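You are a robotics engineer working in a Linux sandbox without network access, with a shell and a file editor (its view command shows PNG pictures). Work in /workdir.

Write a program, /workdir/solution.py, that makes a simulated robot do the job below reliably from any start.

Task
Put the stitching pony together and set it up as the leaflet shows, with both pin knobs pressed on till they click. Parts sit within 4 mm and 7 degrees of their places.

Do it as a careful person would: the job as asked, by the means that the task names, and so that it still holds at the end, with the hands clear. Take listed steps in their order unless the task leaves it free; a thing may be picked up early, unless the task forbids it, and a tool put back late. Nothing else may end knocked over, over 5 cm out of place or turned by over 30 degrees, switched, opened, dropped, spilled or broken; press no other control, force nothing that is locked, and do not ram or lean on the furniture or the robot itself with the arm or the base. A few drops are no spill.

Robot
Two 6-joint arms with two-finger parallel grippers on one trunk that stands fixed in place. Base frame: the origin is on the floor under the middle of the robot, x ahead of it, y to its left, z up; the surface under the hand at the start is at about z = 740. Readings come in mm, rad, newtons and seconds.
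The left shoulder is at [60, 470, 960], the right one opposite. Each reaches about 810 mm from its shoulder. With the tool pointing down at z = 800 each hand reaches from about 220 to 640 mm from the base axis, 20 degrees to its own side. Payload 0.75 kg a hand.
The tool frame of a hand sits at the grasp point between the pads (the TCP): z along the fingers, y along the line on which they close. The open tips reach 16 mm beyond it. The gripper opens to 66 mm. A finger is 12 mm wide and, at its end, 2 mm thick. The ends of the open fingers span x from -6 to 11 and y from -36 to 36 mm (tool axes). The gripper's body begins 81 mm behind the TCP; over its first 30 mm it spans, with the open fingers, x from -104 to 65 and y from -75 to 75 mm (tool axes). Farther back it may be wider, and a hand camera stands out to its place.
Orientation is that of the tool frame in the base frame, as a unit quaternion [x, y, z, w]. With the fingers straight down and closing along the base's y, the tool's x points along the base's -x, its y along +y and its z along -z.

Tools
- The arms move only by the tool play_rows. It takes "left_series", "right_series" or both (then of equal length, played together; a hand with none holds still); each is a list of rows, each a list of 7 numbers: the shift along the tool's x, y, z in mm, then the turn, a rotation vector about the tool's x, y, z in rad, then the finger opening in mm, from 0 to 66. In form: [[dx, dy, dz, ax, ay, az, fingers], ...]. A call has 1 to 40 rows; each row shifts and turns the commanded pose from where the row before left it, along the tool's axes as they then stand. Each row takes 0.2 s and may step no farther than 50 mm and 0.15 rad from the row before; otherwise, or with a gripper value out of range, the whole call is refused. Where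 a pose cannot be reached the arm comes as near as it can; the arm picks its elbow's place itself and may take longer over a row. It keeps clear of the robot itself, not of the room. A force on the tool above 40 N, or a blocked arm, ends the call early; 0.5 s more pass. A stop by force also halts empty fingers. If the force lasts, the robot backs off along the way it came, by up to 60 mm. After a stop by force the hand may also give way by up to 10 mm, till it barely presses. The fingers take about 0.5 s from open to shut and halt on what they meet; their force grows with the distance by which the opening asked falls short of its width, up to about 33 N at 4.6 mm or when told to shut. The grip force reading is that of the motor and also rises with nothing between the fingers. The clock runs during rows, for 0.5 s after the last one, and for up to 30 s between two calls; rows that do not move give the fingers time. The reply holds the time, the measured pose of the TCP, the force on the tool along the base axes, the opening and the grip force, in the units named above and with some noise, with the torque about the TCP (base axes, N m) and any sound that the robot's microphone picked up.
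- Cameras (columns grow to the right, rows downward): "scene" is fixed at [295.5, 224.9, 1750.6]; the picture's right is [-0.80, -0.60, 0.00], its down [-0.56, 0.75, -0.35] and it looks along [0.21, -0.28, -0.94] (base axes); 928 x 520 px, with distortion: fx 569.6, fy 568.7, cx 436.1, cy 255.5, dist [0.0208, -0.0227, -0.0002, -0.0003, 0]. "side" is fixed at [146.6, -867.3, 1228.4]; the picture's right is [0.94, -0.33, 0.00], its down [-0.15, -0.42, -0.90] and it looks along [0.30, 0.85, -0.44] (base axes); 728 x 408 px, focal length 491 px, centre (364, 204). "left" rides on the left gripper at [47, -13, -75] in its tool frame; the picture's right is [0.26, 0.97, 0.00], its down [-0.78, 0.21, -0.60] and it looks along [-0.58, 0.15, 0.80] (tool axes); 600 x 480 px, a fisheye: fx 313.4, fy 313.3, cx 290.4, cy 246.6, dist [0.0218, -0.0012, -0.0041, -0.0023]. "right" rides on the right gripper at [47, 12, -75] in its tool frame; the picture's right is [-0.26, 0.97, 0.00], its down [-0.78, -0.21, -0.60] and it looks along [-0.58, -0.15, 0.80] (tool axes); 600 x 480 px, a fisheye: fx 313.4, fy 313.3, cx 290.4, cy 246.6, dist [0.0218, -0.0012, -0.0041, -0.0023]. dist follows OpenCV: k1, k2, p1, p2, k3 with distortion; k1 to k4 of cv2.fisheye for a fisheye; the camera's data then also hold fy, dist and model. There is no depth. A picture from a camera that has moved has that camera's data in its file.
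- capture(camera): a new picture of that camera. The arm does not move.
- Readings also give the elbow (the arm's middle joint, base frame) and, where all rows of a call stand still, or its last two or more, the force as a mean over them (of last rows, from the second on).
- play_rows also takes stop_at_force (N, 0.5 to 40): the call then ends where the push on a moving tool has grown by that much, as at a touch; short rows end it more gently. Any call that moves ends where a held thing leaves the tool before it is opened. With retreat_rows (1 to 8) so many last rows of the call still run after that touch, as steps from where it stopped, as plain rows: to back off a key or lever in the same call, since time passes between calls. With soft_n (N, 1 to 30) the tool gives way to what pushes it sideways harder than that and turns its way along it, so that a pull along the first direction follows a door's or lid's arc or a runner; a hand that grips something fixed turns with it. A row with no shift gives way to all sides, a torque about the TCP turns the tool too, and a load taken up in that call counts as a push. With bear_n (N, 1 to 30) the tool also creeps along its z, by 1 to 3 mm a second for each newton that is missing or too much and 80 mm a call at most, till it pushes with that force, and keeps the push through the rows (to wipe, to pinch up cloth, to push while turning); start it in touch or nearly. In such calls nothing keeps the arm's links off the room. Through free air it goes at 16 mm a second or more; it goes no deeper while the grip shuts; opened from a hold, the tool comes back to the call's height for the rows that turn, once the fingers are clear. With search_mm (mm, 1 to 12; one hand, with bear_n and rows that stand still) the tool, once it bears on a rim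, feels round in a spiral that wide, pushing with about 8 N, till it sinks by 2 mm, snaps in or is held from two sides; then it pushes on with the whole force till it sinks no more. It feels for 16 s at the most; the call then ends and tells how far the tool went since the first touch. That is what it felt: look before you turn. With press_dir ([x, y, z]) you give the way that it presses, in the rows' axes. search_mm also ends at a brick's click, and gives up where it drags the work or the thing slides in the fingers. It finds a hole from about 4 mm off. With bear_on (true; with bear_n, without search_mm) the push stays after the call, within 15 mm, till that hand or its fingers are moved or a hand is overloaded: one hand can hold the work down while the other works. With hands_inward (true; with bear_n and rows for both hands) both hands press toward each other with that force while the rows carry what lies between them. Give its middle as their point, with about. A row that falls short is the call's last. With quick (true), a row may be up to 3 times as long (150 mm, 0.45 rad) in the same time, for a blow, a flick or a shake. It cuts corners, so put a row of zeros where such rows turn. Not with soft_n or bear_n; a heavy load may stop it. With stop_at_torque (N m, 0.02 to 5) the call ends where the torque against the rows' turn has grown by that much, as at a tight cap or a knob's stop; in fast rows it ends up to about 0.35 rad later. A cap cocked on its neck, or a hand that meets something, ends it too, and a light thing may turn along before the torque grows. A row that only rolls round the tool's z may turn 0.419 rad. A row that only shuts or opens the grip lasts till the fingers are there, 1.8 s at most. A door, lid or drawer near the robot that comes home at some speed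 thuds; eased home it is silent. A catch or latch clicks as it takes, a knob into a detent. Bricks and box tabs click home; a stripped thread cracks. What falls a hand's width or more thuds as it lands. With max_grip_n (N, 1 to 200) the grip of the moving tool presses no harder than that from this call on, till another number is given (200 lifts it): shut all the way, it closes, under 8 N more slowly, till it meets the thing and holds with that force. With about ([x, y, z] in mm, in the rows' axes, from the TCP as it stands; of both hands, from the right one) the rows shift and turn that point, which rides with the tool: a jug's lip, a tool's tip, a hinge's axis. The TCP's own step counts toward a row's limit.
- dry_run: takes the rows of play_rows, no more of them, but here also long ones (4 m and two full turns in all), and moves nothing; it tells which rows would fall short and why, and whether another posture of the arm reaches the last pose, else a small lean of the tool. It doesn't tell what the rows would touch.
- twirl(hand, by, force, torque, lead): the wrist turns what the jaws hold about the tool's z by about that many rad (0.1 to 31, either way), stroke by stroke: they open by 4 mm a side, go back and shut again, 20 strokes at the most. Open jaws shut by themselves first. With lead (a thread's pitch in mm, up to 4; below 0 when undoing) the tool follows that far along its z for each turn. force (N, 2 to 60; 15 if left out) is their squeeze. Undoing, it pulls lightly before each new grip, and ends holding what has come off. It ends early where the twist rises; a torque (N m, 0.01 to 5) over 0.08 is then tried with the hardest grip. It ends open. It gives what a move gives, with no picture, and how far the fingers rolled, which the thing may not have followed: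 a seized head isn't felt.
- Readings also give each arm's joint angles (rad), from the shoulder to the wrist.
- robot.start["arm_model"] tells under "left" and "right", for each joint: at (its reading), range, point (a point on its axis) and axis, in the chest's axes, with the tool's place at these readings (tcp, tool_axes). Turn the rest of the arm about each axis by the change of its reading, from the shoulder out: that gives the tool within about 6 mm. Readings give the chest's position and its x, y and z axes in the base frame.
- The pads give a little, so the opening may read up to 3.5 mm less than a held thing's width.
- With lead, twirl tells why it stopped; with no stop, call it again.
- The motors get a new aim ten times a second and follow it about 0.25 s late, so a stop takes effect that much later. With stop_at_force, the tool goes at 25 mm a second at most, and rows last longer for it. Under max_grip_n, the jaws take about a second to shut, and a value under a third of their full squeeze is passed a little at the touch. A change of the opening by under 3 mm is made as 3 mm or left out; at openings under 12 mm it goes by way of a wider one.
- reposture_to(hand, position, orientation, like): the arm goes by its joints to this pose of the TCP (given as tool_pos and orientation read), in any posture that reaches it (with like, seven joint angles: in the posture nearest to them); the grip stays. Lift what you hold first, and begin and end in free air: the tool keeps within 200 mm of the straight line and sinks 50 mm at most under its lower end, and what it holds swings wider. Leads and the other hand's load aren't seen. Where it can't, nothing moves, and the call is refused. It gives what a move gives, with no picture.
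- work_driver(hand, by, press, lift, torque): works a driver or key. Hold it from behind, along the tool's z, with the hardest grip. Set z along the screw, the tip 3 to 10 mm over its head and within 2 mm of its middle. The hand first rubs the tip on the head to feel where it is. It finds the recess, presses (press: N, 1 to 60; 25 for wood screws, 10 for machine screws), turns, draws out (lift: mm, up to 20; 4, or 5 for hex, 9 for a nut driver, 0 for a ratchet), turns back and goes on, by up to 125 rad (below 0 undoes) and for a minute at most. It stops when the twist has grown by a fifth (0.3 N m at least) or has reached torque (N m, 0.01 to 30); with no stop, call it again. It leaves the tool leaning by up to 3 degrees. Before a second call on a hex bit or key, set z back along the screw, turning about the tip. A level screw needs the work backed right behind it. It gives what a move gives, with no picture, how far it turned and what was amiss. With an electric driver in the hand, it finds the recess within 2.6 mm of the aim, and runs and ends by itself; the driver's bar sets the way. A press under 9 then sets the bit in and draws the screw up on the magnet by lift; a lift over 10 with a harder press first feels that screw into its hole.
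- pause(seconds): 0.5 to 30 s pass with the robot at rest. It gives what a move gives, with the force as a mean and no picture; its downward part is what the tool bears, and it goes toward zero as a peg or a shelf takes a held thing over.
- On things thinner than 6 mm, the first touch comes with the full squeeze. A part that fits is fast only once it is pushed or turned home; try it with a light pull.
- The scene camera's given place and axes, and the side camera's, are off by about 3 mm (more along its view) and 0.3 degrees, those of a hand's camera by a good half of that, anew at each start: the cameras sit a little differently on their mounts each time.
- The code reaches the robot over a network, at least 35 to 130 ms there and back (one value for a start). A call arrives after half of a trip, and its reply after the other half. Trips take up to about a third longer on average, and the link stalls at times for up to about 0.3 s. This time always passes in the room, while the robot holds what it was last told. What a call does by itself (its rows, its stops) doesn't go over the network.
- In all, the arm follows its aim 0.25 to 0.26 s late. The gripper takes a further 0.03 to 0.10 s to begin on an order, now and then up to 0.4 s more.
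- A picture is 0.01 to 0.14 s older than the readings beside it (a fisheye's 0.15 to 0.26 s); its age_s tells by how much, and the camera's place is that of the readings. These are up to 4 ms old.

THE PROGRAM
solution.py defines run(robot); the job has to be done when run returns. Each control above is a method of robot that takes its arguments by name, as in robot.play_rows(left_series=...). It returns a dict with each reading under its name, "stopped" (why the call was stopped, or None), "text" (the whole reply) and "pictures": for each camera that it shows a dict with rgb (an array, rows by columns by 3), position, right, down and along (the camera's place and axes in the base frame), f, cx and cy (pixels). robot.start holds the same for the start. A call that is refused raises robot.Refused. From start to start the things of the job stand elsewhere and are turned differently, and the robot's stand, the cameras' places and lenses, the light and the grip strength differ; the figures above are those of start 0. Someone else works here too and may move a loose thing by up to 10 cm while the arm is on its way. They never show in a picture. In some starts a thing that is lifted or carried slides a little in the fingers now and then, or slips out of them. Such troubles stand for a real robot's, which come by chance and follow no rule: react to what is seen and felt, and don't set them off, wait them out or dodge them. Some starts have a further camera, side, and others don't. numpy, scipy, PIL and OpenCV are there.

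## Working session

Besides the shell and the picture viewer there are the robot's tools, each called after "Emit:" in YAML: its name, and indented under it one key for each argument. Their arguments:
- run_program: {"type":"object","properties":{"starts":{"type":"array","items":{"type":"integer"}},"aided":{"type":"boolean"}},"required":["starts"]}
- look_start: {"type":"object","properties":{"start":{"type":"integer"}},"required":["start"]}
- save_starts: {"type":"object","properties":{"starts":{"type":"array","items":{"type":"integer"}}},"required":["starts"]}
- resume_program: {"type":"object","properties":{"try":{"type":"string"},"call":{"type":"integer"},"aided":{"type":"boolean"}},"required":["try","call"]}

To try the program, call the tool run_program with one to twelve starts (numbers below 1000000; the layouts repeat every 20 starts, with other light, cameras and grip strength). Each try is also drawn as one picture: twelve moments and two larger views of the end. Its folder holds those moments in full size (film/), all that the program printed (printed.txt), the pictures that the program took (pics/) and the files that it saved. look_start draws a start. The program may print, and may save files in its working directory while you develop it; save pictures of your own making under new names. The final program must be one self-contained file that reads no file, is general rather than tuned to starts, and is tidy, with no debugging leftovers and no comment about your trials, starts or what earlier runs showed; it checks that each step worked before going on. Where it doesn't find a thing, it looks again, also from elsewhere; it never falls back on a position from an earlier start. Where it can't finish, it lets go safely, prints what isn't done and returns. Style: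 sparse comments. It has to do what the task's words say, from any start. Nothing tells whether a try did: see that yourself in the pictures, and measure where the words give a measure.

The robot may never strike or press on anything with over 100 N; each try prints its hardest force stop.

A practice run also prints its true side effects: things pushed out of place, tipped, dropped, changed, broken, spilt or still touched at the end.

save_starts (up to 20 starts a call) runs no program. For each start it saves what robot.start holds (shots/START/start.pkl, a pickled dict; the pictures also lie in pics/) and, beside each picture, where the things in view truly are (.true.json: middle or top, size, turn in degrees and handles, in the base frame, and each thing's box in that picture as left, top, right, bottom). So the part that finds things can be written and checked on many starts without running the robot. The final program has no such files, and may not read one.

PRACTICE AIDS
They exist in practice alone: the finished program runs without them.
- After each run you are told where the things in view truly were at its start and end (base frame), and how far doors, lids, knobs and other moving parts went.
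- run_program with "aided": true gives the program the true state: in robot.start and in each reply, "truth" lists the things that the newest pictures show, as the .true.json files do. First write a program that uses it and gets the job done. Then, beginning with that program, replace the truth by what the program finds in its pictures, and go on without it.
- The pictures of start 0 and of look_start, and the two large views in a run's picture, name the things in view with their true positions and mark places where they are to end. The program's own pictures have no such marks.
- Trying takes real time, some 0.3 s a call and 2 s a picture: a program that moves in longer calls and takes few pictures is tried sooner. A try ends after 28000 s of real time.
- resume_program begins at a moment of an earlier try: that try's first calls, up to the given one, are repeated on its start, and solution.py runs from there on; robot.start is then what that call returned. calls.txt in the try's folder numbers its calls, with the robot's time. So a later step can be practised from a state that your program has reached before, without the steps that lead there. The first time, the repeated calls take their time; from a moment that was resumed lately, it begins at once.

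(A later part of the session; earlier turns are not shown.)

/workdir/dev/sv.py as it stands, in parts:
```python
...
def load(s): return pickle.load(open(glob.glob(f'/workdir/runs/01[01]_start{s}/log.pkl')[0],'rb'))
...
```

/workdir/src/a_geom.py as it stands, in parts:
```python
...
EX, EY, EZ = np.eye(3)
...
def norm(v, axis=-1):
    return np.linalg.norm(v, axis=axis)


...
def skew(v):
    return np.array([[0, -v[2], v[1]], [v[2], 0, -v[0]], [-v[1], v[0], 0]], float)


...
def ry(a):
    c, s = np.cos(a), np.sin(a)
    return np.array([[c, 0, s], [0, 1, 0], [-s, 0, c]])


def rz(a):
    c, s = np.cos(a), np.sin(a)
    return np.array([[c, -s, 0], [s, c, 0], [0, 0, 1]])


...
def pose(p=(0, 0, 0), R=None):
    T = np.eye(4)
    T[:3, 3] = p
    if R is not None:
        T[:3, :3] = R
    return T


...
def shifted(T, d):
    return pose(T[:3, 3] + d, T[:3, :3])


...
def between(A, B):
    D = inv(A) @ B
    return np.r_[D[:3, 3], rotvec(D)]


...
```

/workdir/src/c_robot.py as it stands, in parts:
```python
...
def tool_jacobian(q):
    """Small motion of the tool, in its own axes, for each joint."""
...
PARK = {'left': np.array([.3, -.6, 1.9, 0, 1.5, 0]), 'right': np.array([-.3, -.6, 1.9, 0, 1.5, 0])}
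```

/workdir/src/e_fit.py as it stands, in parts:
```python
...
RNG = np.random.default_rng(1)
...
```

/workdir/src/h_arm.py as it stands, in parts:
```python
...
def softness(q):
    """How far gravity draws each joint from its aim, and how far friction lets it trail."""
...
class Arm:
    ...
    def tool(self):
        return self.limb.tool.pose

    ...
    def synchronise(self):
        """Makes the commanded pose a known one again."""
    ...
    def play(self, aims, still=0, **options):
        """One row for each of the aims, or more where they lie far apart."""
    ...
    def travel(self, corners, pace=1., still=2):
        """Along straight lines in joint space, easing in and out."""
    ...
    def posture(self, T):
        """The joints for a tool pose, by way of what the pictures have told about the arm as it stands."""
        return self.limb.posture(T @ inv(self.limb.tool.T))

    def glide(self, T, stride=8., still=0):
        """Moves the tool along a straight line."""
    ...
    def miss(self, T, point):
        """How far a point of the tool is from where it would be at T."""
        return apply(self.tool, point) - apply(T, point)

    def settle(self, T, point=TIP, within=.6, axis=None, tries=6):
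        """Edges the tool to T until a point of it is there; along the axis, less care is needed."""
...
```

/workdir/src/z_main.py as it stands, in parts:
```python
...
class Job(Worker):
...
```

```bash
cd /workdir; cat src/k_skills.py src/z_main.py dev/wrap.py dev/build.py dev/P.py dev/show.py dev/exp_step.py
```

```text
# ---------------------------------------------------------------- looking, picking and placing

SURVEY = [((390, 130, 1070), (480, 0), -40), ((320, 120, 1050), (340, 40), 0), ((400, 340, 1060), (430, 300), -90),
          ((520, 230, 1070), (630, 110), 20), ((520, 430, 1040), (500, 170), -120), ((280, 340, 1020), (500, 150), -20)]
PAD = np.array([3., 0, 9])


class Worker(Rig):
    def room(self, arm, without=()):
        other = self.other(arm)
        return Room(self.scene, [arm.held, *without], other.limb.solids())

    def go(self, arm, q, room=None, pace=1.):
        load = arm.held and (arm.held.shape, arm.held.T)
        opening = arm.limb.width if arm.held else max(arm.opening, arm.limb.width)
        for margin in (24, 12, 5):
            corners = route(room or self.room(arm), arm.limb, arm.q, q, opening, load, margin)
            if corners:
                return arm.travel(corners, pace * (.7 if arm.held else 1) * (.6 if margin < 20 else 1))
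        raise Trouble('no clear way for the %s arm' % arm.hand)

    def park(self, arm):
        if np.abs(arm.q - PARK[arm.hand]).max() > .1:
            self.go(arm, PARK[arm.hand])

    def survey(self):
        for arm in self.arms.values():
            arm.synchronise()
        for arm in sorted(self.arms.values(), key=lambda arm: -arm.tool[2, 3]):
            arm.travel([arm.posture(shifted(arm.tool, EZ * max(0, 1010 - arm.tool[2, 3]))), PARK[arm.hand]])
        shots = [self.shoot(name) for name in self.fixed_cameras]
        for hand, arm in self.arms.items():
            side = np.array([1, 1 if hand == 'left' else -1, 1])
            for eye, target, heading in SURVEY:
                Ts = arm.limb.gazes(np.r_[target, TABLE] * side, eye * side, np.arange(36) * np.pi / 18)[0]
                Q = arm.limb.posture(Ts)
                arm.travel([Q[np.argmax(-Ts[:, :3, 0] @ (rz(heading * DEG)[:, 0] * side) - 10 * (slack(Q) < 0))]], still=2)
                shots.append(self.shoot(hand))
            arm.travel([PARK[hand]])
        if not self.scene.calibrate(shots):
            raise Trouble('the base was not found')
        self.scene.chart(shots)

    def look(self, name, things, slip=0.):
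        """Takes a picture and follows the things in it; gives those that were seen."""
        shot, seen = self.shoot(name), []
        for thing in things:
            before = thing.pose
            fit = self.scene.track(shot, thing)
            note('    look', name, thing.kind.name, fit and (fit.good, fit.share, int(fit.points), fit.surprise), between(before, thing.pose) * np.repeat([1, 1 / DEG], 3))
            if fit and fit.good:
                seen.append(thing)
        note(shot)
        return seen

    def watch(self, arm, watched, sweep, things):
        """Brings the other hand to where its camera sees the watched points, clear of the sweep of this arm."""
        other = self.other(arm)
        other.opening = OPEN
        solids = [solid for T in sweep for solid in arm.limb.solids(q=arm.posture(T))]
        room = Room(self.scene, (), arm.limb.solids() + solids)
        blockers = self.scene.bodies(things) + arm.limb.solids()
        sight = unit(watched.mean(0) - arm.limb.camera.pose[:3, 3])
        for q in itertools.islice(vantages(room, other.limb, watched, blockers, sight), 4):
            try:
                self.go(other, q)
                return True
            except Trouble:
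                pass
        return False

    def take_hold(self, arm, thing, hop):
        """Shuts the fingers on a thing, which lines up between them."""
        arm.grip(0.)
        note('  gripped', arm.limb.width, hop.width)
        if abs(arm.limb.width + 1.5 - hop.width) > 4.5:
            raise Trouble('missed the %s' % thing.kind.name)
        thing.attach(arm.limb.tool)
        arm.held = thing
        middle, axis = apply(hop.grasp, PAD), hop.grasp[:3, 1]
        if thing.kind.turned:
            across = thing.T[1, :3]
            thing.T = thing.T @ pose(R=rz(np.arctan2(across[1], across[0]) - np.arctan2(axis[1], axis[0])))
        thing.loosen(spread_of(thing.T, (.8, 3, .8), (4, 2, 4), middle))
        R = turn_onto(thing.T[:3, :3] @ axis, EY) @ thing.T[:3, :3]
        X = pose(apply(thing.T, middle) * [1, 0, 1] - R @ middle, R)
        H = np.linalg.inv(spread_of(X, (1e3, .3, 1e3), (1, 1e3, 1), middle))
        self.scene.correct(thing, arm.limb.tool, X, H)

    def fetch(self, thing, hop):
        arm, scene = self.arms[hop.hand], self.scene
        self.park(self.other(arm))
        arm.opening = hop.start.opening[hop.g]

        def tool(back):
            return thing.pose @ hop.grasp @ pose(-EZ * back)
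        self.go(arm, arm.posture(tool(BACK_OFF)))
        if thing not in self.look(arm.hand, [thing, scene.base]):
            raise Trouble('the %s is not where it was' % thing.kind.name)
        arm.glide(tool(22))
        self.look(arm.hand, [thing])
        arm.settle(tool(20), within=1.5, axis=arm.tool[:3, 2])
        arm.glide(tool(0))
        arm.settle(tool(0), within=1.2, tries=3)
        self.look(arm.hand, [thing])
        self.take_hold(arm, thing, hop)
        self.look(arm.hand, [thing])
        arm.glide(shifted(arm.tool, hop.start.way), 6, still=1)
        thing.loosen(spread_of(thing.T, (.8, .1, .8), (.5, 3, .5), apply(inv(thing.T), PAD)))
        self.look(arm.hand, [thing])
        note('  lifted', arm.limb.width, between(hop.grasp, inv(thing.T)) * np.repeat([1, 1 / DEG], 3))

    def let_go(self, arm, hop, parent):
        thing = arm.held
        arm.follow(np.array([arm.q]))
        arm.grip(hop.end.opening[hop.g])
        thing.attach(parent)
        arm.held = None
        thing.loosen(spread_of(thing.pose, 1.5, 2, thing.shape.middle))
        arm.glide(arm.tool @ pose(-EZ * BACK_OFF), still=1)

    def set_down(self, thing, hop):
        arm, goal = self.arms[hop.hand], hop.place @ inv(hop.grasp)
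        self.go(arm, arm.posture(shifted(goal, hop.end.way) @ inv(thing.T)))
        thing.loosen(spread_of(thing.T, (.8, .1, .8), (.5, 3, .5), apply(inv(thing.T), PAD)))
        self.look(arm.hand, [thing, self.scene.base])
        arm.glide(shifted(goal, EZ * 5) @ inv(thing.T))
        arm.glide(shifted(goal, EZ * -2.5) @ inv(thing.T), 3)
        note('  down', between(goal, thing.pose) * np.repeat([1, 1 / DEG], 3))
        self.let_go(arm, hop, None)
        thing.put(resting(thing.kind, thing.pose, 20, 20), None, 2.5, 3)
        self.look(arm.hand, [thing])

    def insert(self, thing, hop, seat):
        arm, base = self.arms[hop.hand], self.scene.base
        other, host = self.other(arm), seat.host.thing if seat.host else base
        inside = (inv(seat.host.T) if seat.host else pose()) @ seat.T
        turn = inv(hop.end.T) @ hop.place @ inv(hop.grasp)
        things = list(dict.fromkeys([base, host, thing]))

        def goal(s):
            return host.pose @ shifted(inside, inside[:3, :3] @ seat.T[:3, :3].T @ seat.out * s) @ turn

        def tool(s):
            return goal(s) @ inv(thing.T)
        self.go(arm, arm.posture(tool(seat.travel + 10)))
        thing.loosen(spread_of(thing.T, (.8, .1, .8), (.5, 3, .5), apply(inv(thing.T), PAD)))
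        self.look(arm.hand, things)
        out = base.pose[:3, :3] @ seat.out
        P = apply(goal(seat.travel + 10), thing.shape.skin)
        lead = P[P @ out < (P @ out).min() + 25]
        lead = lead[::1 + len(lead) // 16]
        point = apply(thing.T @ inv(goal(seat.travel + 10)), P[P @ out < (P @ out).min() + 1].mean(0))
        sweep = [tool(seat.travel), tool(0), tool(0) @ pose(-EZ * BACK_OFF)]
        cameras = [arm.hand] + [other.hand] * self.watch(arm, np.vstack([lead, lead - 14 * out]), sweep, things)
        for name in cameras[1:]:
            self.look(name, things)
        arm.settle(tool(seat.travel + 6), point, 1., out)
        for name in cameras:
            self.look(name, things)
        note('  doubt', np.sqrt(np.diag(thing.doubt(host))) * np.repeat([1, 1 / DEG], 3))
        arm.settle(tool(seat.travel + 2), point, .5, out)
        for s in np.r_[seat.travel - 1, seat.travel - 4, np.arange(seat.travel - 8, 0, -6), 0, -3]:
            arm.glide(tool(s), 3)
            note('  enter', s, arm.miss(tool(s), point), arm.force)
        self.heard = ''
        if thing.kind is KNOB:
            for s in range(6, 40, 4):
                arm.glide(tool(-s), 3)
                note('  press', s, arm.miss(tool(0), point), arm.force, self.heard[-200:])
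                if 'click' in self.heard:
                    break
        thing.loosen(spread_of(thing.T, (.8, .1, .8), (.5, 3, .5), apply(inv(thing.T), PAD)))
        for name in cameras:
            self.look(name, things)
        note('  before release', between(goal(0), thing.pose) * np.repeat([1, 1 / DEG], 3))
        self.let_go(arm, hop, base)
        thing.T = thing.T @ inv(turn)
        thing.forget(spread_of(thing.T, 2, 2, thing.shape.middle))
        base.loosen(spread_of(base.T, (.5, .5, 0), (0, 0, .2)))
        for name in cameras:
            self.look(name, things)
        note('  seated', thing.kind.name, between(seat.T, thing.T) * np.repeat([1, 1 / DEG], 3))
        seat.thing, thing.seated = thing, True
# ---------------------------------------------------------------- the job

class Job(Worker):
    def __init__(self, robot):
        super().__init__(robot)
        self.steps, self.surveyed = leaflet_steps(), False

    def plan(self, seats):
        scene, best = self.scene, None
        B = scene.base.pose
        for thing in scene.parts:
            own = [seat for seat in seats if seat.kind is thing.kind]
            if thing.found and not thing.seated and own:
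                room = Room(scene, [thing])
                start = Station(scene, thing.kind, thing.pose, room)
                goals = [Station(scene, thing.kind, B @ seat.T, room, B[:3, :3] @ seat.out, seat.travel, 3.) for seat in own]
                hops = chain(start, goals, most=1, ceiling=9) or chain(start, goals, relay_stations(scene, thing, room))
                if hops and (best is None or hops[0].cost < best[1][0].cost):
                    best = thing, hops, own[goals.index(hops[-1].end)]
        if best is None:
            raise Trouble('no way to place the %s' % seats[0].kind.name)
        return best

    def advance(self):
        """Does one more move of the job; False when nothing is left."""
        if not self.surveyed:
            self.survey()
            self.surveyed = True
            return True
        for step in self.steps:
            seats = [seat for seat in step if seat.thing is None]
            if seats:
                thing, hops, seat = self.plan(seats)
                note('PLAN', thing.kind.name, [hop.hand for hop in hops], hops[0].cost, 'grasp', hops[0].grasp[:3, 3], hops[0].grasp[:3, 2], hops[0].width)
                self.fetch(thing, hops[0])
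                self.insert(thing, hops[0], seat) if len(hops) == 1 else self.set_down(thing, hops[0])
                return True
        return False


def run(robot):
    job = Job(robot)
    while job.advance():
        pass
# ---- dev wrapper
import pickle as _pk, time as _time, json as _json, os as _os, traceback as _tb
np.set_printoptions(suppress=True, precision=2, linewidth=220, floatmode='fixed')
_S = dict(calls=0, pics=0, t=0.)
def _f(x):
    if isinstance(x, (float, np.floating)): return '%.2f' % x
    if isinstance(x, np.ndarray): return '[' + ' '.join('%.1f' % v for v in x.ravel()) + ']'
    if isinstance(x, (tuple, list)): return '(' + ' '.join(map(_f, x)) + ')'
    return str(x).replace('\n', '|')
_KINDS = {k: v for k, v in globals().items() if isinstance(v, Kind)}
_FIX = {**_KINDS, **{k + '.shape': v.shape for k, v in _KINDS.items()}, 'PALM': PALM, 'UL': UPPER_LINK, 'FL': FORE_LINK, 'F1': FINGER_SHADOWS[1], 'F2': FINGER_SHADOWS[-1]}
_FIX.update({'class.' + k: v for k, v in list(globals().items()) if isinstance(v, type) and v.__module__ == Kind.__module__})
class _P(_pk.Pickler):
    ids = {id(v): k for k, v in _FIX.items()}
    def persistent_id(self, o): return 'robot' if isinstance(o, _Robot) else self.ids.get(id(o))
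class _U(_pk.Unpickler):
    def persistent_load(self, k): return _S.get('robot') if k == 'robot' else _FIX[k]
def note(*a):
    if isinstance(a[0], Shot):
        s = a[0]; s.refresh()
        with open('shots.pkl', 'ab') as f: _P(f).dump(dict(n=s.number, call=_S['calls'], name=s.name, pose=s.pose, bodies=s.world.bodies(), blockers=s.blockers))
        return
    with open('log.txt', 'a') as f: f.write('%d/%d %s\n' % (_S['calls'], _S['pics'], ' '.join(map(_f, a))))
class _Robot:
    def __init__(self, r): self.r, self.start, self.Refused = r, r.start, r.Refused
    def __getattr__(self, name):
        def call(**k):
            _S['calls'] += 1
            out = getattr(self.r, name)(**k)
            if name == 'capture':
                _S['pics'] += 1
                p = dict(out['pictures'][k['camera']]); ok, buf = cv2.imencode('.png', p.pop('rgb'), [cv2.IMWRITE_PNG_COMPRESSION, 1])
                _os.makedirs('my', exist_ok=True); _pk.dump((p, buf), open('my/%d.pkl' % _S['pics'], 'wb'))
            else:
                _S['t'] = out.get('t', _S['t'])
                odd = [l for l in out['text'].split('\n') if not l.startswith(('t:', 'left_', 'right_', 'chest', 'left joints', 'right joints', 'stopped'))]
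                if odd or out['stopped']: note('  TEXT', out['stopped'], odd)
            return out
        return call
_shoot = Rig.shoot
def _shoot2(self, name):
    s = _shoot(self, name); s.number = _S['pics']; return s
Rig.shoot = _shoot2
_advance = Job.advance
def _advance2(self):
    with open('snap%d.pkl' % _S['calls'], 'wb') as f: _P(f).dump((self, {k: _S[k] for k in ('calls', 'pics')}))
    note('== advance', 'cpu', _time.process_time(), 't', _S['t'])
    if _CFG.get('seats') is not None and sum(t.seated for t in self.scene.parts) >= _CFG['seats']: return False
    return _advance(self)
Job.advance = _advance2
_run = run
def run(robot):
    global _CFG, Job
    cv2.setNumThreads(1)
    _CFG = _json.load(open('/workdir/dev/cfg.json'))
    _S['robot'] = robot = _Robot(robot)
    if _CFG.get('resume'):
        job, st = _U(open(_CFG['resume'], 'rb')).load(); _S.update(st)
        job.take(robot.start); Job = lambda r: job
    import builtins; builtins.print = lambda *a: note('PRINT', *a)
    try: _run(robot)
    except Exception: note('CRASH', _tb.format_exc()[-1500:])
    note('== end', 'cpu', _time.process_time(), 't', _S['t'])
"""build.py [final] [key=value ...]"""
import glob,sys,json,re
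def source(): return '\n\n'.join(open(f).read().rstrip('\n')+'\n' for f in sorted(glob.glob('/workdir/src/[a-z]_*.py')))
if __name__=='__main__':
    s=source()
    if 'final' in sys.argv: s=re.sub(r'(?m)^ *note\(.*\n','',s)
    else:
        s='import os; os.environ["OMP_NUM_THREADS"]=os.environ["OPENBLAS_NUM_THREADS"]="1"\n'+s+''.join(open('/workdir/dev/'+a[4:]).read() for a in sys.argv if a.startswith('exp='))+open('/workdir/dev/wrap.py').read()
        json.dump({k:(int(v) if v.isdigit() else v) for k,v in (a.split('=') for a in sys.argv[1:])},open('/workdir/dev/cfg.json','w'))
    compile(s,'solution.py','exec'); open('/workdir/solution.py','w').write(s)
import os; os.environ["OMP_NUM_THREADS"]=os.environ["OPENBLAS_NUM_THREADS"]="1"
import glob as _g
for _f in sorted(_g.glob('/workdir/src/[a-z]_*.py')): exec(compile(open(_f).read(), _f, 'exec'))
np.set_printoptions(suppress=True, precision=2, linewidth=200)
exec(compile(open('/workdir/dev/wrap.py').read(),'/workdir/dev/wrap.py','exec'))
import __main__ as _m
for _k,_v in list(globals().items()):
    if isinstance(_v,type): setattr(_m,_k,_v)
def snap(path): return _U(open(path,'rb')).load()[0]
def records(run):
    f=open(run+'/shots.pkl','rb'); out={}
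    while True:
        try: d=_U(f).load(); out[d['n']]=d
        except EOFError: return out
def picture(run,n):
    p,buf=_pk.load(open(f'{run}/my/{n}.pkl','rb')); p['rgb']=cv2.imdecode(buf,1); return p
def note(*a):
    if not isinstance(a[0],Shot) and os.environ.get('V'): print(*map(_f,a))
"""show.py run n[:cx,cy,half] ... -> v/a.png"""
from sv import *
import sys
run=glob.glob('/workdir/runs/'+sys.argv[1]+'*')[0]; R=records(run); ims=[]
for a in sys.argv[2:]:
    raw=a.endswith('r'); a=a.rstrip('r'); n,_,box=a.partition(':'); n=int(n); d=R.get(n); v=View('x',picture(run,n))
    k=1. if not box else 300/int(box.split(',')[2])
    if d: v.pose,v.blockers=d['pose'],d['blockers']
    im=draw(v,d['bodies'] if d and not raw else [],k)
    if box:
        cx,cy,h=map(int,box.split(',')); x0,y0=max(int((cx-h)*k),0),max(int((cy-.8*h)*k),0); im=im[y0:y0+480,x0:x0+600].copy()
    cv2.putText(im,str(n),(5,20),0,.7,(0,255,255),2); ims.append(im)
sheet(ims,min(len(ims),3),'/workdir/v/a.png',(600,480) if len(ims)>1 else None)
def run(robot):
    import pickle
    job = Job(robot); log = []
    for arm in job.arms.values(): arm.synchronise()
    for arm in sorted(job.arms.values(), key=lambda arm: -arm.tool[2, 3]):
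        arm.travel([arm.posture(shifted(arm.tool, EZ * max(0, 1010 - arm.tool[2, 3]))), PARK[arm.hand]])
    arm = job.arms['left']
    T = pose((480, 20, 930), rz(-.3) @ ry(np.pi - .5)); q0 = arm.posture(T)
    arm.travel([q0])
    def rec(tag): log.append((tag, arm.aim.copy(), arm.q.copy()))
    for j in range(6):
        e = np.eye(6)[j]
        for size, n in ((.001, 10), (-.04, 1), (-.001, 10)):
            for k in range(n):
                arm.play([arm.aim + e * size]); rec('j%d' % j)
        arm.play([arm.aim + e * .04]); rec('j%d' % j)
    for rows in (1, 2, 4):
        for k in range(16):
            d = (-1) ** k * np.array([.012, .034, .024, .016, .016, .016]) * RNG.uniform(.9, 1.3, 6)
            arm.play(list(np.linspace(arm.aim, arm.aim + d, rows + 1)[1:])); rec('rows%d' % rows)
            if k % 4 == 0: arm.play([], 2); rec('wait')
    pickle.dump(log, open('log.pkl', 'wb'))
```

```bash
cd /workdir/dev; cat > /tmp/s.py <<'E'
import pickle, numpy as np
np.set_printoptions(suppress=True, precision=1, linewidth=200, floatmode='fixed')
log=pickle.load(open('/workdir/runs/018_start8/log.pkl','rb'))
for j in range(6):
    L=[l for l in log if l[0]=='j%d'%j]
    print('j',j,'aim',np.array([l[1][j]-L[0][1][j] for l in L])*1000)
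    print('    q-aim',np.array([l[2][j]-l[1][j] for l in L])*1000)
    print('    dq',np.diff([l[2][j] for l in L])*1000)
prev=None
for l in log:
    if l[0].startswith(('rows','wait')):
        print(l[0],(l[1]-prev[1])*1000,'lag',(l[2]-l[1])*1000, 'dq',(l[2]-prev[2])*1000)
    prev=l
E
python3 /tmp/s.py
```

```text
j 0 aim [  0.0   1.0   2.0   3.0   4.0   5.0   6.0   7.0   8.0   9.0 -31.0 -32.0 -33.0 -34.0 -35.0 -36.0 -37.0 -38.0 -39.0 -40.0 -41.0  -1.0]
    q-aim [ 1.6  0.7 -0.3 -1.1 -2.3 -3.3 -3.6 -2.4 -2.9 -3.9 -2.6 -2.4 -1.1 -0.1  0.8  1.3  1.5  2.4  2.7  1.7  2.2  2.2]
    dq [  0.1   0.0   0.2  -0.2   0.1   0.7   2.1   0.6  -0.0 -38.7  -0.8   0.3   0.0  -0.1  -0.5  -0.8  -0.1  -0.7  -2.1  -0.5  40.1]
j 1 aim [  0.0   1.0   2.0   3.0   4.0   5.0   6.0   7.0   8.0   9.0 -31.0 -32.0 -33.0 -34.0 -35.0 -36.0 -37.0 -38.0 -39.0 -40.0 -41.0  -1.0]
    q-aim [11.3 10.7  9.9  8.9  8.2  9.6  8.6  7.9  7.1  6.5 39.9 39.2 36.8 33.9 34.2 34.8 35.4 35.9 36.1 36.9 37.5  7.3]
    dq [ 0.5  0.2 -0.0  0.3  2.4 -0.0  0.4  0.1  0.4 -6.6 -1.7 -3.3 -4.0 -0.7 -0.4 -0.4 -0.4 -0.8 -0.3 -0.4  9.8]
j 2 aim [  0.0   1.0   2.0   3.0   4.0   5.0   6.0   7.0   8.0   9.0 -31.0 -32.0 -33.0 -34.0 -35.0 -36.0 -37.0 -38.0 -39.0 -40.0 -41.0  -1.0]
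    q-aim [ 8.2  7.0  5.5  7.4  6.6  9.4  5.9  5.1  4.0  2.8 10.7 10.5  8.7  9.0  9.8  8.5 10.0 10.8 10.6  6.5  7.5  7.4]
    dq [ -0.2  -0.6   2.9   0.2   3.8  -2.5   0.2  -0.1  -0.2 -32.1  -1.2  -2.8  -0.7  -0.2  -2.4   0.5  -0.2  -1.2  -5.1   0.0  39.9]
j 3 aim [  0.0   1.0   2.0   3.0   4.0   5.0   6.0   7.0   8.0   9.0 -31.0 -32.0 -33.0 -34.0 -35.0 -36.0 -37.0 -38.0 -39.0 -40.0 -41.0  -1.0]
    q-aim [-2.9 -4.0 -4.9 -5.9 -3.2 -2.9 -4.0 -5.0 -6.0 -7.0  4.8  3.8 -3.4 -1.9 -1.4 -0.2  0.9  1.9  2.8  3.5  4.5 -5.6]
    dq [ -0.1   0.1   0.0   3.7   1.3  -0.0  -0.1   0.0   0.0 -28.2  -2.0  -8.2   0.5  -0.5   0.2   0.1  -0.0  -0.0  -0.3  -0.0  29.9]
j 4 aim [  0.0   1.0   2.0   3.0   4.0   5.0   6.0   7.0   8.0   9.0 -31.0 -32.0 -33.0 -34.0 -35.0 -36.0 -37.0 -38.0 -39.0 -40.0 -41.0  -1.0]
    q-aim [-3.3 -4.3 -5.7 -6.7 -7.6 -8.4  1.2 -0.1 -1.2 -1.9  8.4  7.7  8.4 10.0 10.8 11.7 -0.9 -1.9 -0.7  0.3  1.6 -5.7]
    dq [  0.0  -0.3   0.0   0.1   0.1  10.6  -0.3  -0.1   0.4 -29.7  -1.8  -0.2   0.5  -0.2  -0.1 -13.6  -2.0   0.2   0.0   0.3  32.7]
j 5 aim [  0.0   1.0   2.0   3.0   4.0   5.0   6.0   7.0   8.0   9.0 -31.0 -32.0 -33.0 -34.0 -35.0 -36.0 -37.0 -38.0 -39.0 -40.0 -41.0  -1.0]
    q-aim [-0.6 -1.6 -2.6 -3.5 -4.5  1.5  0.8 -0.1 -1.1 -2.1  2.2  3.2  4.2  4.5  5.5  6.5  7.5  8.5  9.5 -0.3  0.7 -4.2]
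    dq [  0.0   0.0   0.1   0.0   7.0   0.3   0.0   0.1   0.0 -35.7   0.0   0.0  -0.7   0.0   0.0  -0.0   0.0   0.0 -10.9   0.1  35.1]
rows1 [13.3 43.5 23.0 20.5 16.4 17.1] lag [-2.7  4.6  7.5 -0.8 -6.2 -4.6] dq [10.4 32.4 19.1 21.5 10.7 16.7]
wait [0.0 0.0 0.0 0.0 0.0 0.0] lag [-1.8  5.9  8.3  0.2 -6.7 -4.1] dq [ 0.9  1.3  0.8  1.0 -0.5  0.6]
rows1 [-14.8 -36.2 -26.9 -14.6 -19.2 -17.8] lag [ 1.5 35.8 24.7  0.7 -3.6  1.2] dq [-11.4  -6.3 -10.5 -14.1 -16.1 -12.5]
rows1 [12.4 41.3 24.5 17.3 15.3 17.0] lag [-2.0  5.3  6.2 -4.0 -4.3 -3.9] dq [ 8.9 10.8  6.0 12.6 14.6 11.8]
rows1 [-11.8 -34.2 -28.8 -16.2 -17.5 -20.7] lag [ 2.2 33.5 25.3  2.7 -1.7  1.5] dq [ -7.6  -6.0  -9.7  -9.5 -15.0 -15.3]
rows1 [15.4 40.5 26.8 16.2 15.4 20.6] lag [-1.9  4.5  5.6 -3.3 -5.6 -3.6] dq [11.3 11.5  7.1 10.1 11.6 15.5]
wait [0.0 0.0 0.0 0.0 0.0 0.0] lag [-0.1  4.4 11.7 -3.1 -5.3 -3.5] dq [ 1.8 -0.2  6.1  0.2  0.3  0.1]
rows1 [-13.3 -32.2 -27.6 -19.4 -18.3 -20.3] lag [ 3.6 37.1 20.8 -2.2  2.2  5.1] dq [ -9.6   0.6 -18.5 -18.5 -10.8 -11.7]
rows1 [11.0 37.8 26.0 14.8 18.5 19.9] lag [-4.4  2.8  7.3 -3.2 -3.9 -1.1] dq [ 3.0  3.5 12.5 13.8 12.4 13.7]
rows1 [-13.6 -34.1 -29.7 -17.7 -17.7 -19.2] lag [ 3.7 38.5 18.3 -4.5  1.2  9.0] dq [ -5.5   1.5 -18.7 -18.9 -12.5  -9.2]
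rows1 [11.5 41.7 28.2 19.4 15.6 19.5] lag [-2.9  3.6  7.9 -5.7 -7.6 -0.3] dq [ 4.9  6.9 17.8 18.2  6.8 10.3]
wait [0.0 0.0 0.0 0.0 0.0 0.0] lag [-1.9  4.9  8.7 -5.5 -7.0 -0.1] dq [1.0 1.3 0.8 0.3 0.5 0.2]
rows1 [-11.7 -31.7 -29.8 -19.9 -20.0 -17.4] lag [ 3.3 37.3 19.2 -4.2  3.8  8.7] dq [ -6.6   0.7 -19.3 -18.6  -9.1  -8.6]
rows1 [12.1 30.7 27.8 19.0 19.7 16.2] lag [-1.8  5.2  4.1 -8.1 -4.8  0.9] dq [ 7.1 -1.4 12.7 15.0 11.1  8.4]
rows1 [-11.8 -39.3 -29.3 -20.6 -15.4 -17.5] lag [ 2.4 40.6 10.1 -3.1  5.1  7.6] dq [ -7.7  -3.9 -23.4 -15.5  -5.5 -10.7]
rows1 [15.1 36.3 27.3 14.6 18.7 20.3] lag [-0.9  7.5  3.3 -3.5 -8.4 -1.5] dq [11.9  3.2 20.5 14.2  5.2 11.2]
wait [0.0 0.0 0.0 0.0 0.0 0.0] lag [ 0.3  8.8  3.6 -3.4 -7.7 -1.1] dq [1.2 1.3 0.2 0.1 0.7 0.4]
rows1 [-14.8 -42.6 -27.9 -16.0 -19.3 -15.8] lag [ 1.7 43.4 11.3  2.2  5.1 -1.3] dq [-13.4  -8.0 -20.2 -10.4  -6.6 -15.9]
rows1 [14.8 31.5 29.5 15.5 16.8 16.4] lag [-0.3  9.8  6.9 -8.0 -6.1 -1.8] dq [12.9 -2.2 25.1  5.2  5.6 16.0]
rows1 [-14.1 -33.0 -25.4 -14.4 -16.1 -17.1] lag [ 1.1 37.2 21.4 -0.6  0.7  3.0] dq [-12.8  -5.6 -10.9  -7.0  -9.2 -12.3]
rows2 [11.3 39.2 25.3 19.0 18.6 17.2] lag [ -0.7  -0.2  15.1  -4.3 -11.0  -2.2] dq [ 9.5  1.8 18.9 15.3  6.9 12.0]
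wait [0.0 0.0 0.0 0.0 0.0 0.0] lag [-0.3  3.5 15.9 -0.9 -6.6 -2.7] dq [ 0.5  3.7  0.8  3.4  4.4 -0.4]
rows2 [-15.0 -39.2 -29.4 -16.6 -17.9 -15.7] lag [ 2.1 35.8 23.9 -3.0 -0.8  4.9] dq [-12.6  -6.8 -21.3 -18.7 -12.2  -8.1]
rows2 [15.6 33.9 24.1 14.9 16.0 19.3] lag [-1.6  2.5 10.9 -0.8 -8.2 -7.3] dq [11.9  0.6 11.0 17.1  8.6  7.0]
rows2 [-14.1 -32.3 -25.2 -17.1 -18.7 -17.3] lag [ 2.8 35.1 21.1 -0.9  0.5  6.3] dq [ -9.8   0.3 -15.0 -17.2  -9.9  -3.6]
rows2 [13.6 42.0 28.6 16.7 17.3 16.8] lag [-1.1  2.6  9.5 -3.6 -3.0 -1.7] dq [ 9.7  9.5 17.0 14.1 13.8  8.7]
wait [0.0 0.0 0.0 0.0 0.0 0.0] lag [-1.2  3.9 10.6 -2.4 -3.8 -2.0] dq [-0.0  1.3  1.1  1.1 -0.8 -0.3]
rows2 [-11.3 -33.4 -24.3 -16.4 -16.4 -18.1] lag [ 3.9 38.7 11.6 -6.4  6.1  8.1] dq [ -6.2   1.4 -23.3 -20.4  -6.5  -8.0]
rows2 [15.5 41.1 29.2 19.3 18.2 20.3] lag [-1.4  3.7  7.1 -6.1 -4.2 -3.9] dq [10.2  6.1 24.7 19.6  7.9  8.2]
rows2 [-14.1 -37.4 -22.3 -17.5 -15.8 -15.2] lag [ 2.0 37.6 16.2 -4.6  8.4  3.9] dq [-10.7  -3.5 -13.2 -16.0  -3.2  -7.4]
rows2 [13.2 41.3 24.4 19.3 17.8 15.4] lag [-0.6  6.4  6.5 -6.3 -4.3  0.2] dq [10.6 10.1 14.7 17.6  5.1 11.7]
wait [0.0 0.0 0.0 0.0 0.0 0.0] lag [ 0.3  7.4  7.4 -6.1 -4.0  1.7] dq [0.9 0.9 0.9 0.2 0.3 1.5]
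rows2 [-15.4 -36.1 -24.4 -19.8 -15.2 -19.1] lag [ 3.1 41.1 13.2 -6.0  5.2  7.1] dq [-12.6  -2.3 -18.7 -19.7  -6.0 -13.7]
rows2 [11.7 35.9 23.8 19.8 16.9 20.6] lag [-0.5  3.7  9.4 -5.1 -5.6  0.8] dq [ 8.1 -1.5 20.1 20.6  6.1 14.3]
rows2 [-13.8 -40.0 -26.6 -16.4 -16.9 -20.4] lag [-1.7 40.9 15.3  6.6  6.3 -0.3] dq [-14.9  -2.8 -20.7  -4.7  -5.1 -21.5]
rows2 [11.8 44.0 28.9 16.7 18.5 16.8] lag [-1.5  2.8 13.3 -5.3 -6.5 -2.6] dq [11.9  6.0 26.9  4.8  5.7 14.5]
wait [0.0 0.0 0.0 0.0 0.0 0.0] lag [-1.4  5.7 12.1 -5.0 -3.8 -2.0] dq [ 0.1  3.0 -1.2  0.4  2.7  0.6]
rows2 [-12.6 -37.5 -21.8 -17.6 -20.6 -16.2] lag [ 0.5 39.1 19.5  3.2  3.0  1.6] dq [-10.7  -4.0 -14.3  -9.4 -13.8 -12.7]
rows2 [14.4 36.6 23.6 20.2 14.5 16.3] lag [-1.1  4.8  7.1 -2.7 -6.1 -2.1] dq [12.8  2.3 11.2 14.3  5.4 12.7]
rows2 [-15.6 -34.2 -29.8 -18.3 -19.6 -18.4] lag [ 0.6 39.2 19.1  1.4  0.2  4.4] dq [-13.9   0.2 -17.8 -14.2 -13.2 -11.9]
rows4 [12.5 40.9 21.9 17.3 16.8 17.5] lag [-2.3  8.7 -1.4 -6.4 -3.3  2.5] dq [ 9.6 10.4  1.4  9.4 13.3 15.5]
wait [0.0 0.0 0.0 0.0 0.0 0.0] lag [-2.0  8.4  3.6 -6.5 -3.4  3.0] dq [ 0.3 -0.3  5.0 -0.1 -0.2  0.5]
rows4 [-11.4 -33.6 -27.0 -16.9 -19.5 -18.3] lag [ 3.8 42.6 10.9 -3.5  6.8  2.9] dq [ -5.6   0.5 -19.7 -13.9  -9.3 -18.3]
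rows4 [14.9 40.6 27.4 16.2 19.4 16.0] lag [-1.7  6.8 -0.5 -7.2 -0.1  2.7] dq [ 9.4  4.8 16.0 12.5 12.5 15.8]
rows4 [-11.2 -43.7 -26.8 -19.4 -17.8 -18.3] lag [ 2.7 39.6 17.1 -0.6 -0.1  4.4] dq [ -6.7 -10.9  -9.2 -12.7 -17.7 -16.6]
rows4 [11.0 33.1 28.1 18.1 15.4 20.5] lag [-3.4  5.7 11.5  0.7 -6.1 -6.2] dq [ 4.9 -0.7 22.5 19.4  9.4  9.9]
wait [0.0 0.0 0.0 0.0 0.0 0.0] lag [-3.2  5.9 11.6  0.2 -6.0 -4.1] dq [ 0.2  0.2  0.1 -0.5  0.1  2.1]
rows4 [-11.5 -37.5 -23.0 -19.0 -16.2 -15.3] lag [ 3.4 43.6 10.0 -2.7  2.8  3.9] dq [ -5.0   0.1 -24.6 -21.9  -7.4  -7.2]
rows4 [11.0 33.0 23.4 17.8 17.3 20.5] lag [-1.1 10.0  2.9 -6.7 -5.6  2.2] dq [ 6.5 -0.6 16.4 13.8  8.9 18.8]
rows4 [-15.4 -41.4 -28.0 -19.8 -20.4 -14.5] lag [ 1.9 42.0 12.9  0.1  0.5  5.1] dq [-12.4  -9.5 -18.1 -13.0 -14.3 -11.6]
rows4 [11.4 35.5 22.5 18.2 16.1 16.1] lag [-4.8  5.5  7.4 -0.1 -5.2 -7.4] dq [ 4.6 -1.0 17.0 18.1 10.3  3.6]
wait [0.0 0.0 0.0 0.0 0.0 0.0] lag [-4.5  5.5 11.0  0.0 -7.2 -7.5] dq [ 0.3  0.0  3.6  0.1 -2.0 -0.1]
rows4 [-12.2 -31.9 -28.7 -18.6 -18.3 -14.6] lag [ 4.2 38.5 15.1 -4.7  0.4  3.5] dq [ -3.5   1.0 -24.6 -23.3 -10.7  -3.6]
rows4 [12.9 39.9 23.1 16.9 14.5 14.9] lag [-5.0  8.7  1.6 -2.6 -0.8 -4.3] dq [ 3.6 10.1  9.6 19.0 13.3  7.1]
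rows4 [-11.8 -36.2 -26.0 -20.1 -16.4 -14.5] lag [ 2.6 44.5  5.6 -3.2  6.9  4.8] dq [ -4.2  -0.4 -22.0 -20.6  -8.7  -5.4]
rows4 [14.8 31.4 22.5 20.6 19.2 16.6] lag [-3.8  9.3  5.8  0.9 -4.5 -3.3] dq [ 8.3 -3.8 22.7 24.6  7.9  8.4]
wait [0.0 0.0 0.0 0.0 0.0 0.0] lag [-3.6 10.6  6.7  0.8 -4.3 -1.3] dq [ 0.3  1.4  0.9 -0.1  0.2  2.0]
rows4 [-11.4 -35.9 -24.9 -20.0 -17.1 -14.9] lag [ 3.8 42.9  7.8 -4.2  5.9  4.5] dq [ -4.1  -3.6 -23.7 -25.0  -6.9  -9.2]
rows4 [15.2 39.1 22.7 15.1 17.4 15.0] lag [-1.2  8.8 -3.2 -6.1 -0.9  2.2] dq [10.2  5.1 11.7 13.2 10.6 12.8]
rows4 [-13.8 -39.0 -21.9 -19.6 -19.4 -20.3] lag [ 2.4 42.6  9.9  2.3  2.9 -0.4] dq [-10.2  -5.3  -8.8 -11.1 -15.7 -22.9]
```

```bash
cd /workdir; cat > dev/exp_step.py <<'E'
SCATTER = np.array([.7, 1., 2., 3., 5., 4.]) / 1000
SUBSETS = np.array(list(itertools.product((False, True), repeat=6))[1:])
def edge(self, T, point, axis, under, rows, gain):
    d, J = between(self.tool, T), tool_jacobian(self.q + self.limb.joints.zeros)
    along = self.tool[:3, :3].T @ axis
    W = np.vstack([(np.eye(3) - .65 * np.outer(along, along)) @ np.c_[np.eye(3), -skew(point)], 30 * np.eye(6)[3:]])
    A, b = W @ J, W @ d
    S = A * SUBSETS[:, None]
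    steps = np.linalg.solve(S.transpose(0, 2, 1) @ S + np.diag(1 / (20 * SCATTER) ** 2) * .05, (b @ S)[:, :, None])[..., 0]
    sag, drag = softness(self.q)
    noise = SUBSETS * np.hypot(SCATTER, (steps * self.way < 0) * .15 * drag) * norm(A, 0)
    k = np.argmin(norm(steps @ A.T - b) ** 2 + .5 * norm(noise) ** 2)
    step, move = steps[k], SUBSETS[k]
    way = np.where(move, np.sign(step), self.way)
    band = (way - self.way) * drag
    before = self.q
    aim = self.aim + gain * step + under * band + (move & (self.stuck) & (way == self.way)) * way * .12 * drag
    self.way = way
    self.play(list(np.linspace(self.aim, aim, rows + 1)[1:]))
    self.stuck = move & ((self.q - before) * way < .3 * np.abs(step))
def run(robot):
    import pickle
    job = Job(robot); log = []
    for arm in job.arms.values(): arm.synchronise()
    for arm in sorted(job.arms.values(), key=lambda arm: -arm.tool[2, 3]):
        arm.travel([arm.posture(shifted(arm.tool, EZ * max(0, 1010 - arm.tool[2, 3]))), PARK[arm.hand]])
    arm = job.arms['left']; point = np.array([0, 0, 50.])
    variants = [None, (.6, 1, 1.), (.8, 1, .8), (.8, 3, .8), (.6, 2, .7)]
    for trial in range(30):
        v = variants[trial % 5]
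        if trial % 5 == 0:
            p = np.array([RNG.uniform(380, 520), RNG.uniform(0, 150), RNG.uniform(900, 940)])
            T = pose(p, rz(-.8) @ ry(np.pi - RNG.uniform(.1, .6)) @ rz(RNG.uniform(-1, 1)))
        arm.travel([arm.posture(shifted(T, np.r_[RNG.normal(size=2) * 20, 50]))]); arm.travel([arm.posture(shifted(T, EZ * 6))])
        U = shifted(T, np.r_[RNG.normal(size=2) * 2, 0]); arm.stuck = np.zeros(6, bool); misses = []
        for k in range(8):
            if v is None: arm.settle(U, point, 0, EZ, 1)
            else: edge(arm, U, point, EZ, *v)
            misses.append(arm.miss(U, point))
            if norm(misses[-1][:2]) < .6 and abs(misses[-1][2]) < 1.5: break
        down = []
        for k in range(3):
            U = shifted(U, -2 * EZ)
            if v is None: arm.glide(U, 3)
            else: edge(arm, U, point, EZ, *v)
            down.append(arm.miss(U, point))
        log.append((v, np.array(misses), np.array(down)))
    pickle.dump(log, open('log.pkl', 'wb'))
E
python3 dev/build.py exp=exp_step.py
```

```text
(no output)
```

Emit:
run_program:
  starts: [8,21]

```text
start 8: the program ran to its end; ended at 318 s after 285 calls; force stops 0; side effects: none; picture: runs/019_start8/film.png
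truly, at the start (base frame, mm): stitching pony base middle [485.0, 5.0, 761.0], turned -90.0 degrees; spacer block middle [317.0, 230.0, 781.0], turned -42.0 degrees; pony jaw middle [609.0, 139.0, 758.0], turned 92.0 degrees; leather jaw cover middle [392.0, 14.0, 751.0], turned -1.0 degrees; pony jaw middle [510.0, 330.0, 758.0], turned -90.0 degrees; leather jaw cover middle [681.0, -269.0, 751.0], turned -110.0 degrees; draw bar middle [297.0, -153.0, 747.0], turned -112.0 degrees; leather washer middle [387.0, -60.0, 757.0], turned 21.0 degrees; wedge middle [634.0, -93.0, 768.0], turned -40.0 degrees; reel pin middle [303.0, 133.0, 785.0], turned -87.0 degrees; thread reel middle [526.0, -251.0, 764.0], turned -174.0 degrees; reel pin middle [306.0, 87.0, 785.0], turned -87.0 degrees; thread reel middle [403.0, -283.0, 764.0], turned -154.0 degrees; needle case middle [584.0, -8.0, 771.0], turned 163.0 degrees; beeswax block middle [529.0, -327.0, 752.0], turned -172.0 degrees; pin knob middle [607.0, -165.0, 749.0], turned 135.0 degrees
truly, at the end (base frame, mm): stitching pony base middle [485.0, 5.0, 761.0], turned -90.0 degrees; spacer block middle [317.0, 230.0, 781.0], turned -42.0 degrees; pony jaw middle [609.0, 139.0, 758.0], turned 92.0 degrees; leather jaw cover middle [392.0, 14.0, 751.0], turned -1.0 degrees; pony jaw middle [510.0, 330.0, 758.0], turned -90.0 degrees; leather jaw cover middle [681.0, -269.0, 751.0], turned -110.0 degrees; draw bar middle [297.0, -153.0, 747.0], turned -112.0 degrees; leather washer middle [387.0, -60.0, 757.0], turned 21.0 degrees; wedge middle [634.0, -93.0, 768.0], turned -40.0 degrees; reel pin middle [303.0, 133.0, 785.0], turned -87.0 degrees; thread reel middle [526.0, -251.0, 764.0], turned -174.0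 degrees; reel pin middle [306.0, 87.0, 785.0], turned -87.0 degrees; thread reel middle [403.0, -283.0, 764.0], turned -154.0 degrees; needle case middle [584.0, -8.0, 771.0], turned 163.0 degrees; beeswax block middle [529.0, -327.0, 752.0], turned -172.0 degrees; pin knob middle [607.0, -165.0, 749.0], turned 135.0 degrees

start 21: the program ran to its end; ended at 337 s after 307 calls; force stops 0; side effects: none; picture: runs/019_start21/film.png
truly, at the start (base frame, mm): stitching pony base middle [485.0, 5.0, 761.0], turned -90.0 degrees; spacer block middle [273.0, 44.0, 781.0], turned -3.0 degrees; pony jaw middle [257.0, 176.0, 754.0], turned 90.0 degrees; leather jaw cover middle [615.0, -276.0, 751.0], turned 101.0 degrees; pony jaw middle [663.0, 229.0, 749.0], turned -118.0 degrees; leather jaw cover middle [586.0, -133.0, 751.0], turned -118.0 degrees; draw bar middle [301.0, -146.0, 747.0], turned -75.0 degrees; leather washer middle [583.0, 32.0, 757.0], turned -40.0 degrees; wedge middle [391.0, 155.0, 768.0], turned 68.0 degrees; reel pin middle [330.0, 162.0, 785.0], turned -90.0 degrees; thread reel middle [576.0, -351.0, 764.0], turned -3.0 degrees; reel pin middle [330.0, 116.0, 785.0], turned -90.0 degrees; thread reel middle [536.0, -242.0, 764.0], turned 95.0 degrees; needle case middle [282.0, 298.0, 771.0], turned -78.0 degrees; beeswax block middle [392.0, 112.0, 752.0], turned 177.0 degrees; pin knob middle [517.0, -294.0, 749.0], turned 77.0 degrees
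truly, at the end (base frame, mm): stitching pony base middle [485.0, 5.0, 761.0], turned -90.0 degrees; spacer block middle [273.0, 44.0, 781.0], turned -3.0 degrees; pony jaw middle [257.0, 176.0, 754.0], turned 90.0 degrees; leather jaw cover middle [615.0, -276.0, 751.0], turned 101.0 degrees; pony jaw middle [663.0, 229.0, 749.0], turned -118.0 degrees; leather jaw cover middle [586.0, -133.0, 751.0], turned -118.0 degrees; draw bar middle [301.0, -146.0, 747.0], turned -75.0 degrees; leather washer middle [583.0, 32.0, 757.0], turned -40.0 degrees; wedge middle [391.0, 155.0, 768.0], turned 68.0 degrees; reel pin middle [330.0, 162.0, 785.0], turned -90.0 degrees; thread reel middle [576.0, -351.0, 764.0], turned -3.0 degrees; reel pin middle [330.0, 116.0, 785.0], turned -90.0 degrees; thread reel middle [536.0, -242.0, 764.0], turned 95.0 degrees; needle case middle [282.0, 298.0, 771.0], turned -78.0 degrees; beeswax block middle [392.0, 112.0, 752.0], turned 177.0 degrees; pin knob middle [517.0, -294.0, 749.0], turned 77.0 degrees
```

```bash
cd /workdir; cat > /tmp/s.py <<'E'
import pickle, numpy as np, glob, sys
np.set_printoptions(suppress=True, precision=1, linewidth=200, floatmode='fixed')
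log=sum([pickle.load(open(f,'rb')) for f in glob.glob('/workdir/runs/%s_*/log.pkl'%sys.argv[1])],[])
for v in dict.fromkeys(l[0] for l in log):
    L=[l for l in log if l[0]==v]
    print(v,'iters',[len(l[1]) for l in L],'mean',np.mean([len(l[1]) for l in L]))
    D=np.array([l[2] for l in L])
    print('   down lateral rms',np.sqrt((D[...,:2]**2).sum(-1).mean(0)),'max',np.hypot(D[...,0],D[...,1]).max(0),'z mean',D[...,2].mean(0),'z sd',D[...,2].std(0))
    for l in L[:4]: print('     ',' '.join(str(m) for m in l[1]))
E
python3 /tmp/s.py 019
```

```text
None iters [5, 3, 7, 1, 8, 8, 8, 2, 8, 4, 4, 1] mean 4.916666666666667
   down lateral rms [1.3 0.7 0.9] max [2.9 1.2 1.3] z mean [ 0.5  0.4 -0.2] z sd [0.9 1.0 1.2]
      [-0.6 -0.3 -0.3] [ 0.7  0.7 -0.2] [ 0.7 -0.3  0.4] [ 0.8 -0.2  0.8] [0.2 0.3 0.4]
      [ 0.6 -0.0  1.6] [ 0.7 -0.3  2.0] [-0.0  0.3  1.1]
      [-0.9  0.9 -0.4] [-1.0  0.4 -1.2] [-0.9  0.3 -1.3] [-0.7 -0.4 -0.6] [ 0.6 -0.4  0.5] [ 0.7 -0.8  0.6] [ 0.3  0.4 -0.6]
      [ 0.1 -0.2 -0.4]
(0.6, 1, 1.0) iters [2, 5, 4, 2, 5, 7, 8, 8, 5, 3, 3, 8] mean 5.0
   down lateral rms [1.1 1.3 0.9] max [2.0 2.5 1.8] z mean [ 1.6  2.3 -0.3] z sd [0.9 1.8 1.2]
      [-0.1  1.1 -0.7] [ 0.2  0.0 -0.2]
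      [ 0.9 -1.0  5.6] [ 1.2 -1.2  2.1] [-1.0  0.8 -2.0] [-0.6  0.4 -2.1] [-0.2 -0.1 -0.9]
      [0.8 0.1 1.7] [ 0.1 -0.3 -1.8] [-1.5  0.8 -2.9] [-0.0 -0.5 -0.6]
      [-0.7 -0.2  0.5] [-0.3 -0.1  0.2]
(0.8, 1, 0.8) iters [2, 2, 5, 3, 1, 6, 8, 1, 2, 3, 4, 5] mean 3.5
   down lateral rms [1.2 1.0 1.2] max [2.5 2.0 2.0] z mean [1.6 0.9 0.3] z sd [1.3 1.7 1.5]
      [-0.1 -0.7  1.7] [-0.2  0.2 -0.3]
      [0.1 1.0 2.0] [-0.2  0.1 -0.4]
      [1.2 0.2 1.5] [ 0.9 -1.0  1.4] [-0.2 -0.7  0.1] [-1.0  0.2 -1.5] [ 0.1  0.5 -1.2]
      [ 0.2 -1.7  2.1] [-0.5 -0.4  0.2] [-0.2  0.1 -0.1]
(0.8, 3, 0.8) iters [2, 8, 3, 8, 2, 8, 8, 5, 8, 2, 8, 8] mean 5.833333333333333
   down lateral rms [1.0 1.1 1.1] max [1.6 2.1 2.3] z mean [0.8 1.5 0.5] z sd [1.6 1.1 2.1]
      [-0.2 -0.1  1.9] [-0.4  0.3  1.2]
      [-0.1  0.7 -1.3] [ 0.6 -0.1 -0.1] [ 0.4 -0.6  0.2] [-1.3 -1.3  2.2] [-1.0  0.6  0.9] [ 0.9 -1.1  2.6] [-0.2  1.0 -2.7] [-0.3  1.2 -1.3]
      [ 0.9 -1.0  1.2] [ 0.1 -0.6 -0.7] [-0.2 -0.4 -1.2]
      [ 0.6 -1.0  1.1] [-0.6 -1.2  0.1] [-0.5  0.1 -1.5] [-1.1  0.7 -1.9] [ 0.1 -0.1  1.9] [2.3 0.4 2.6] [ 0.9 -1.1  0.9] [-0.9  0.7 -2.0]
(0.6, 2, 0.7) iters [2, 3, 3, 5, 3, 8, 3, 1, 8, 4, 5, 8] mean 4.416666666666667
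   down lateral rms [1.1 1.3 1.1] max [2.4 2.3 2.4] z mean [1.8 1.3 1.0] z sd [1.7 1.9 0.9]
      [-0.8  2.5  2.6] [-0.1  0.0  0.6]
      [ 1.0 -1.4  2.8] [-1.5  0.4 -2.0] [-0.4 -0.3 -0.4]
      [ 0.7 -2.0  6.6] [-0.1 -1.2  1.9] [-0.4 -0.3 -0.1]
      [0.7 1.2 2.5] [ 0.1 -1.1  1.3] [ 1.2 -0.2  1.3] [ 0.7 -0.6  0.3] [ 0.5 -0.0 -0.6]
```

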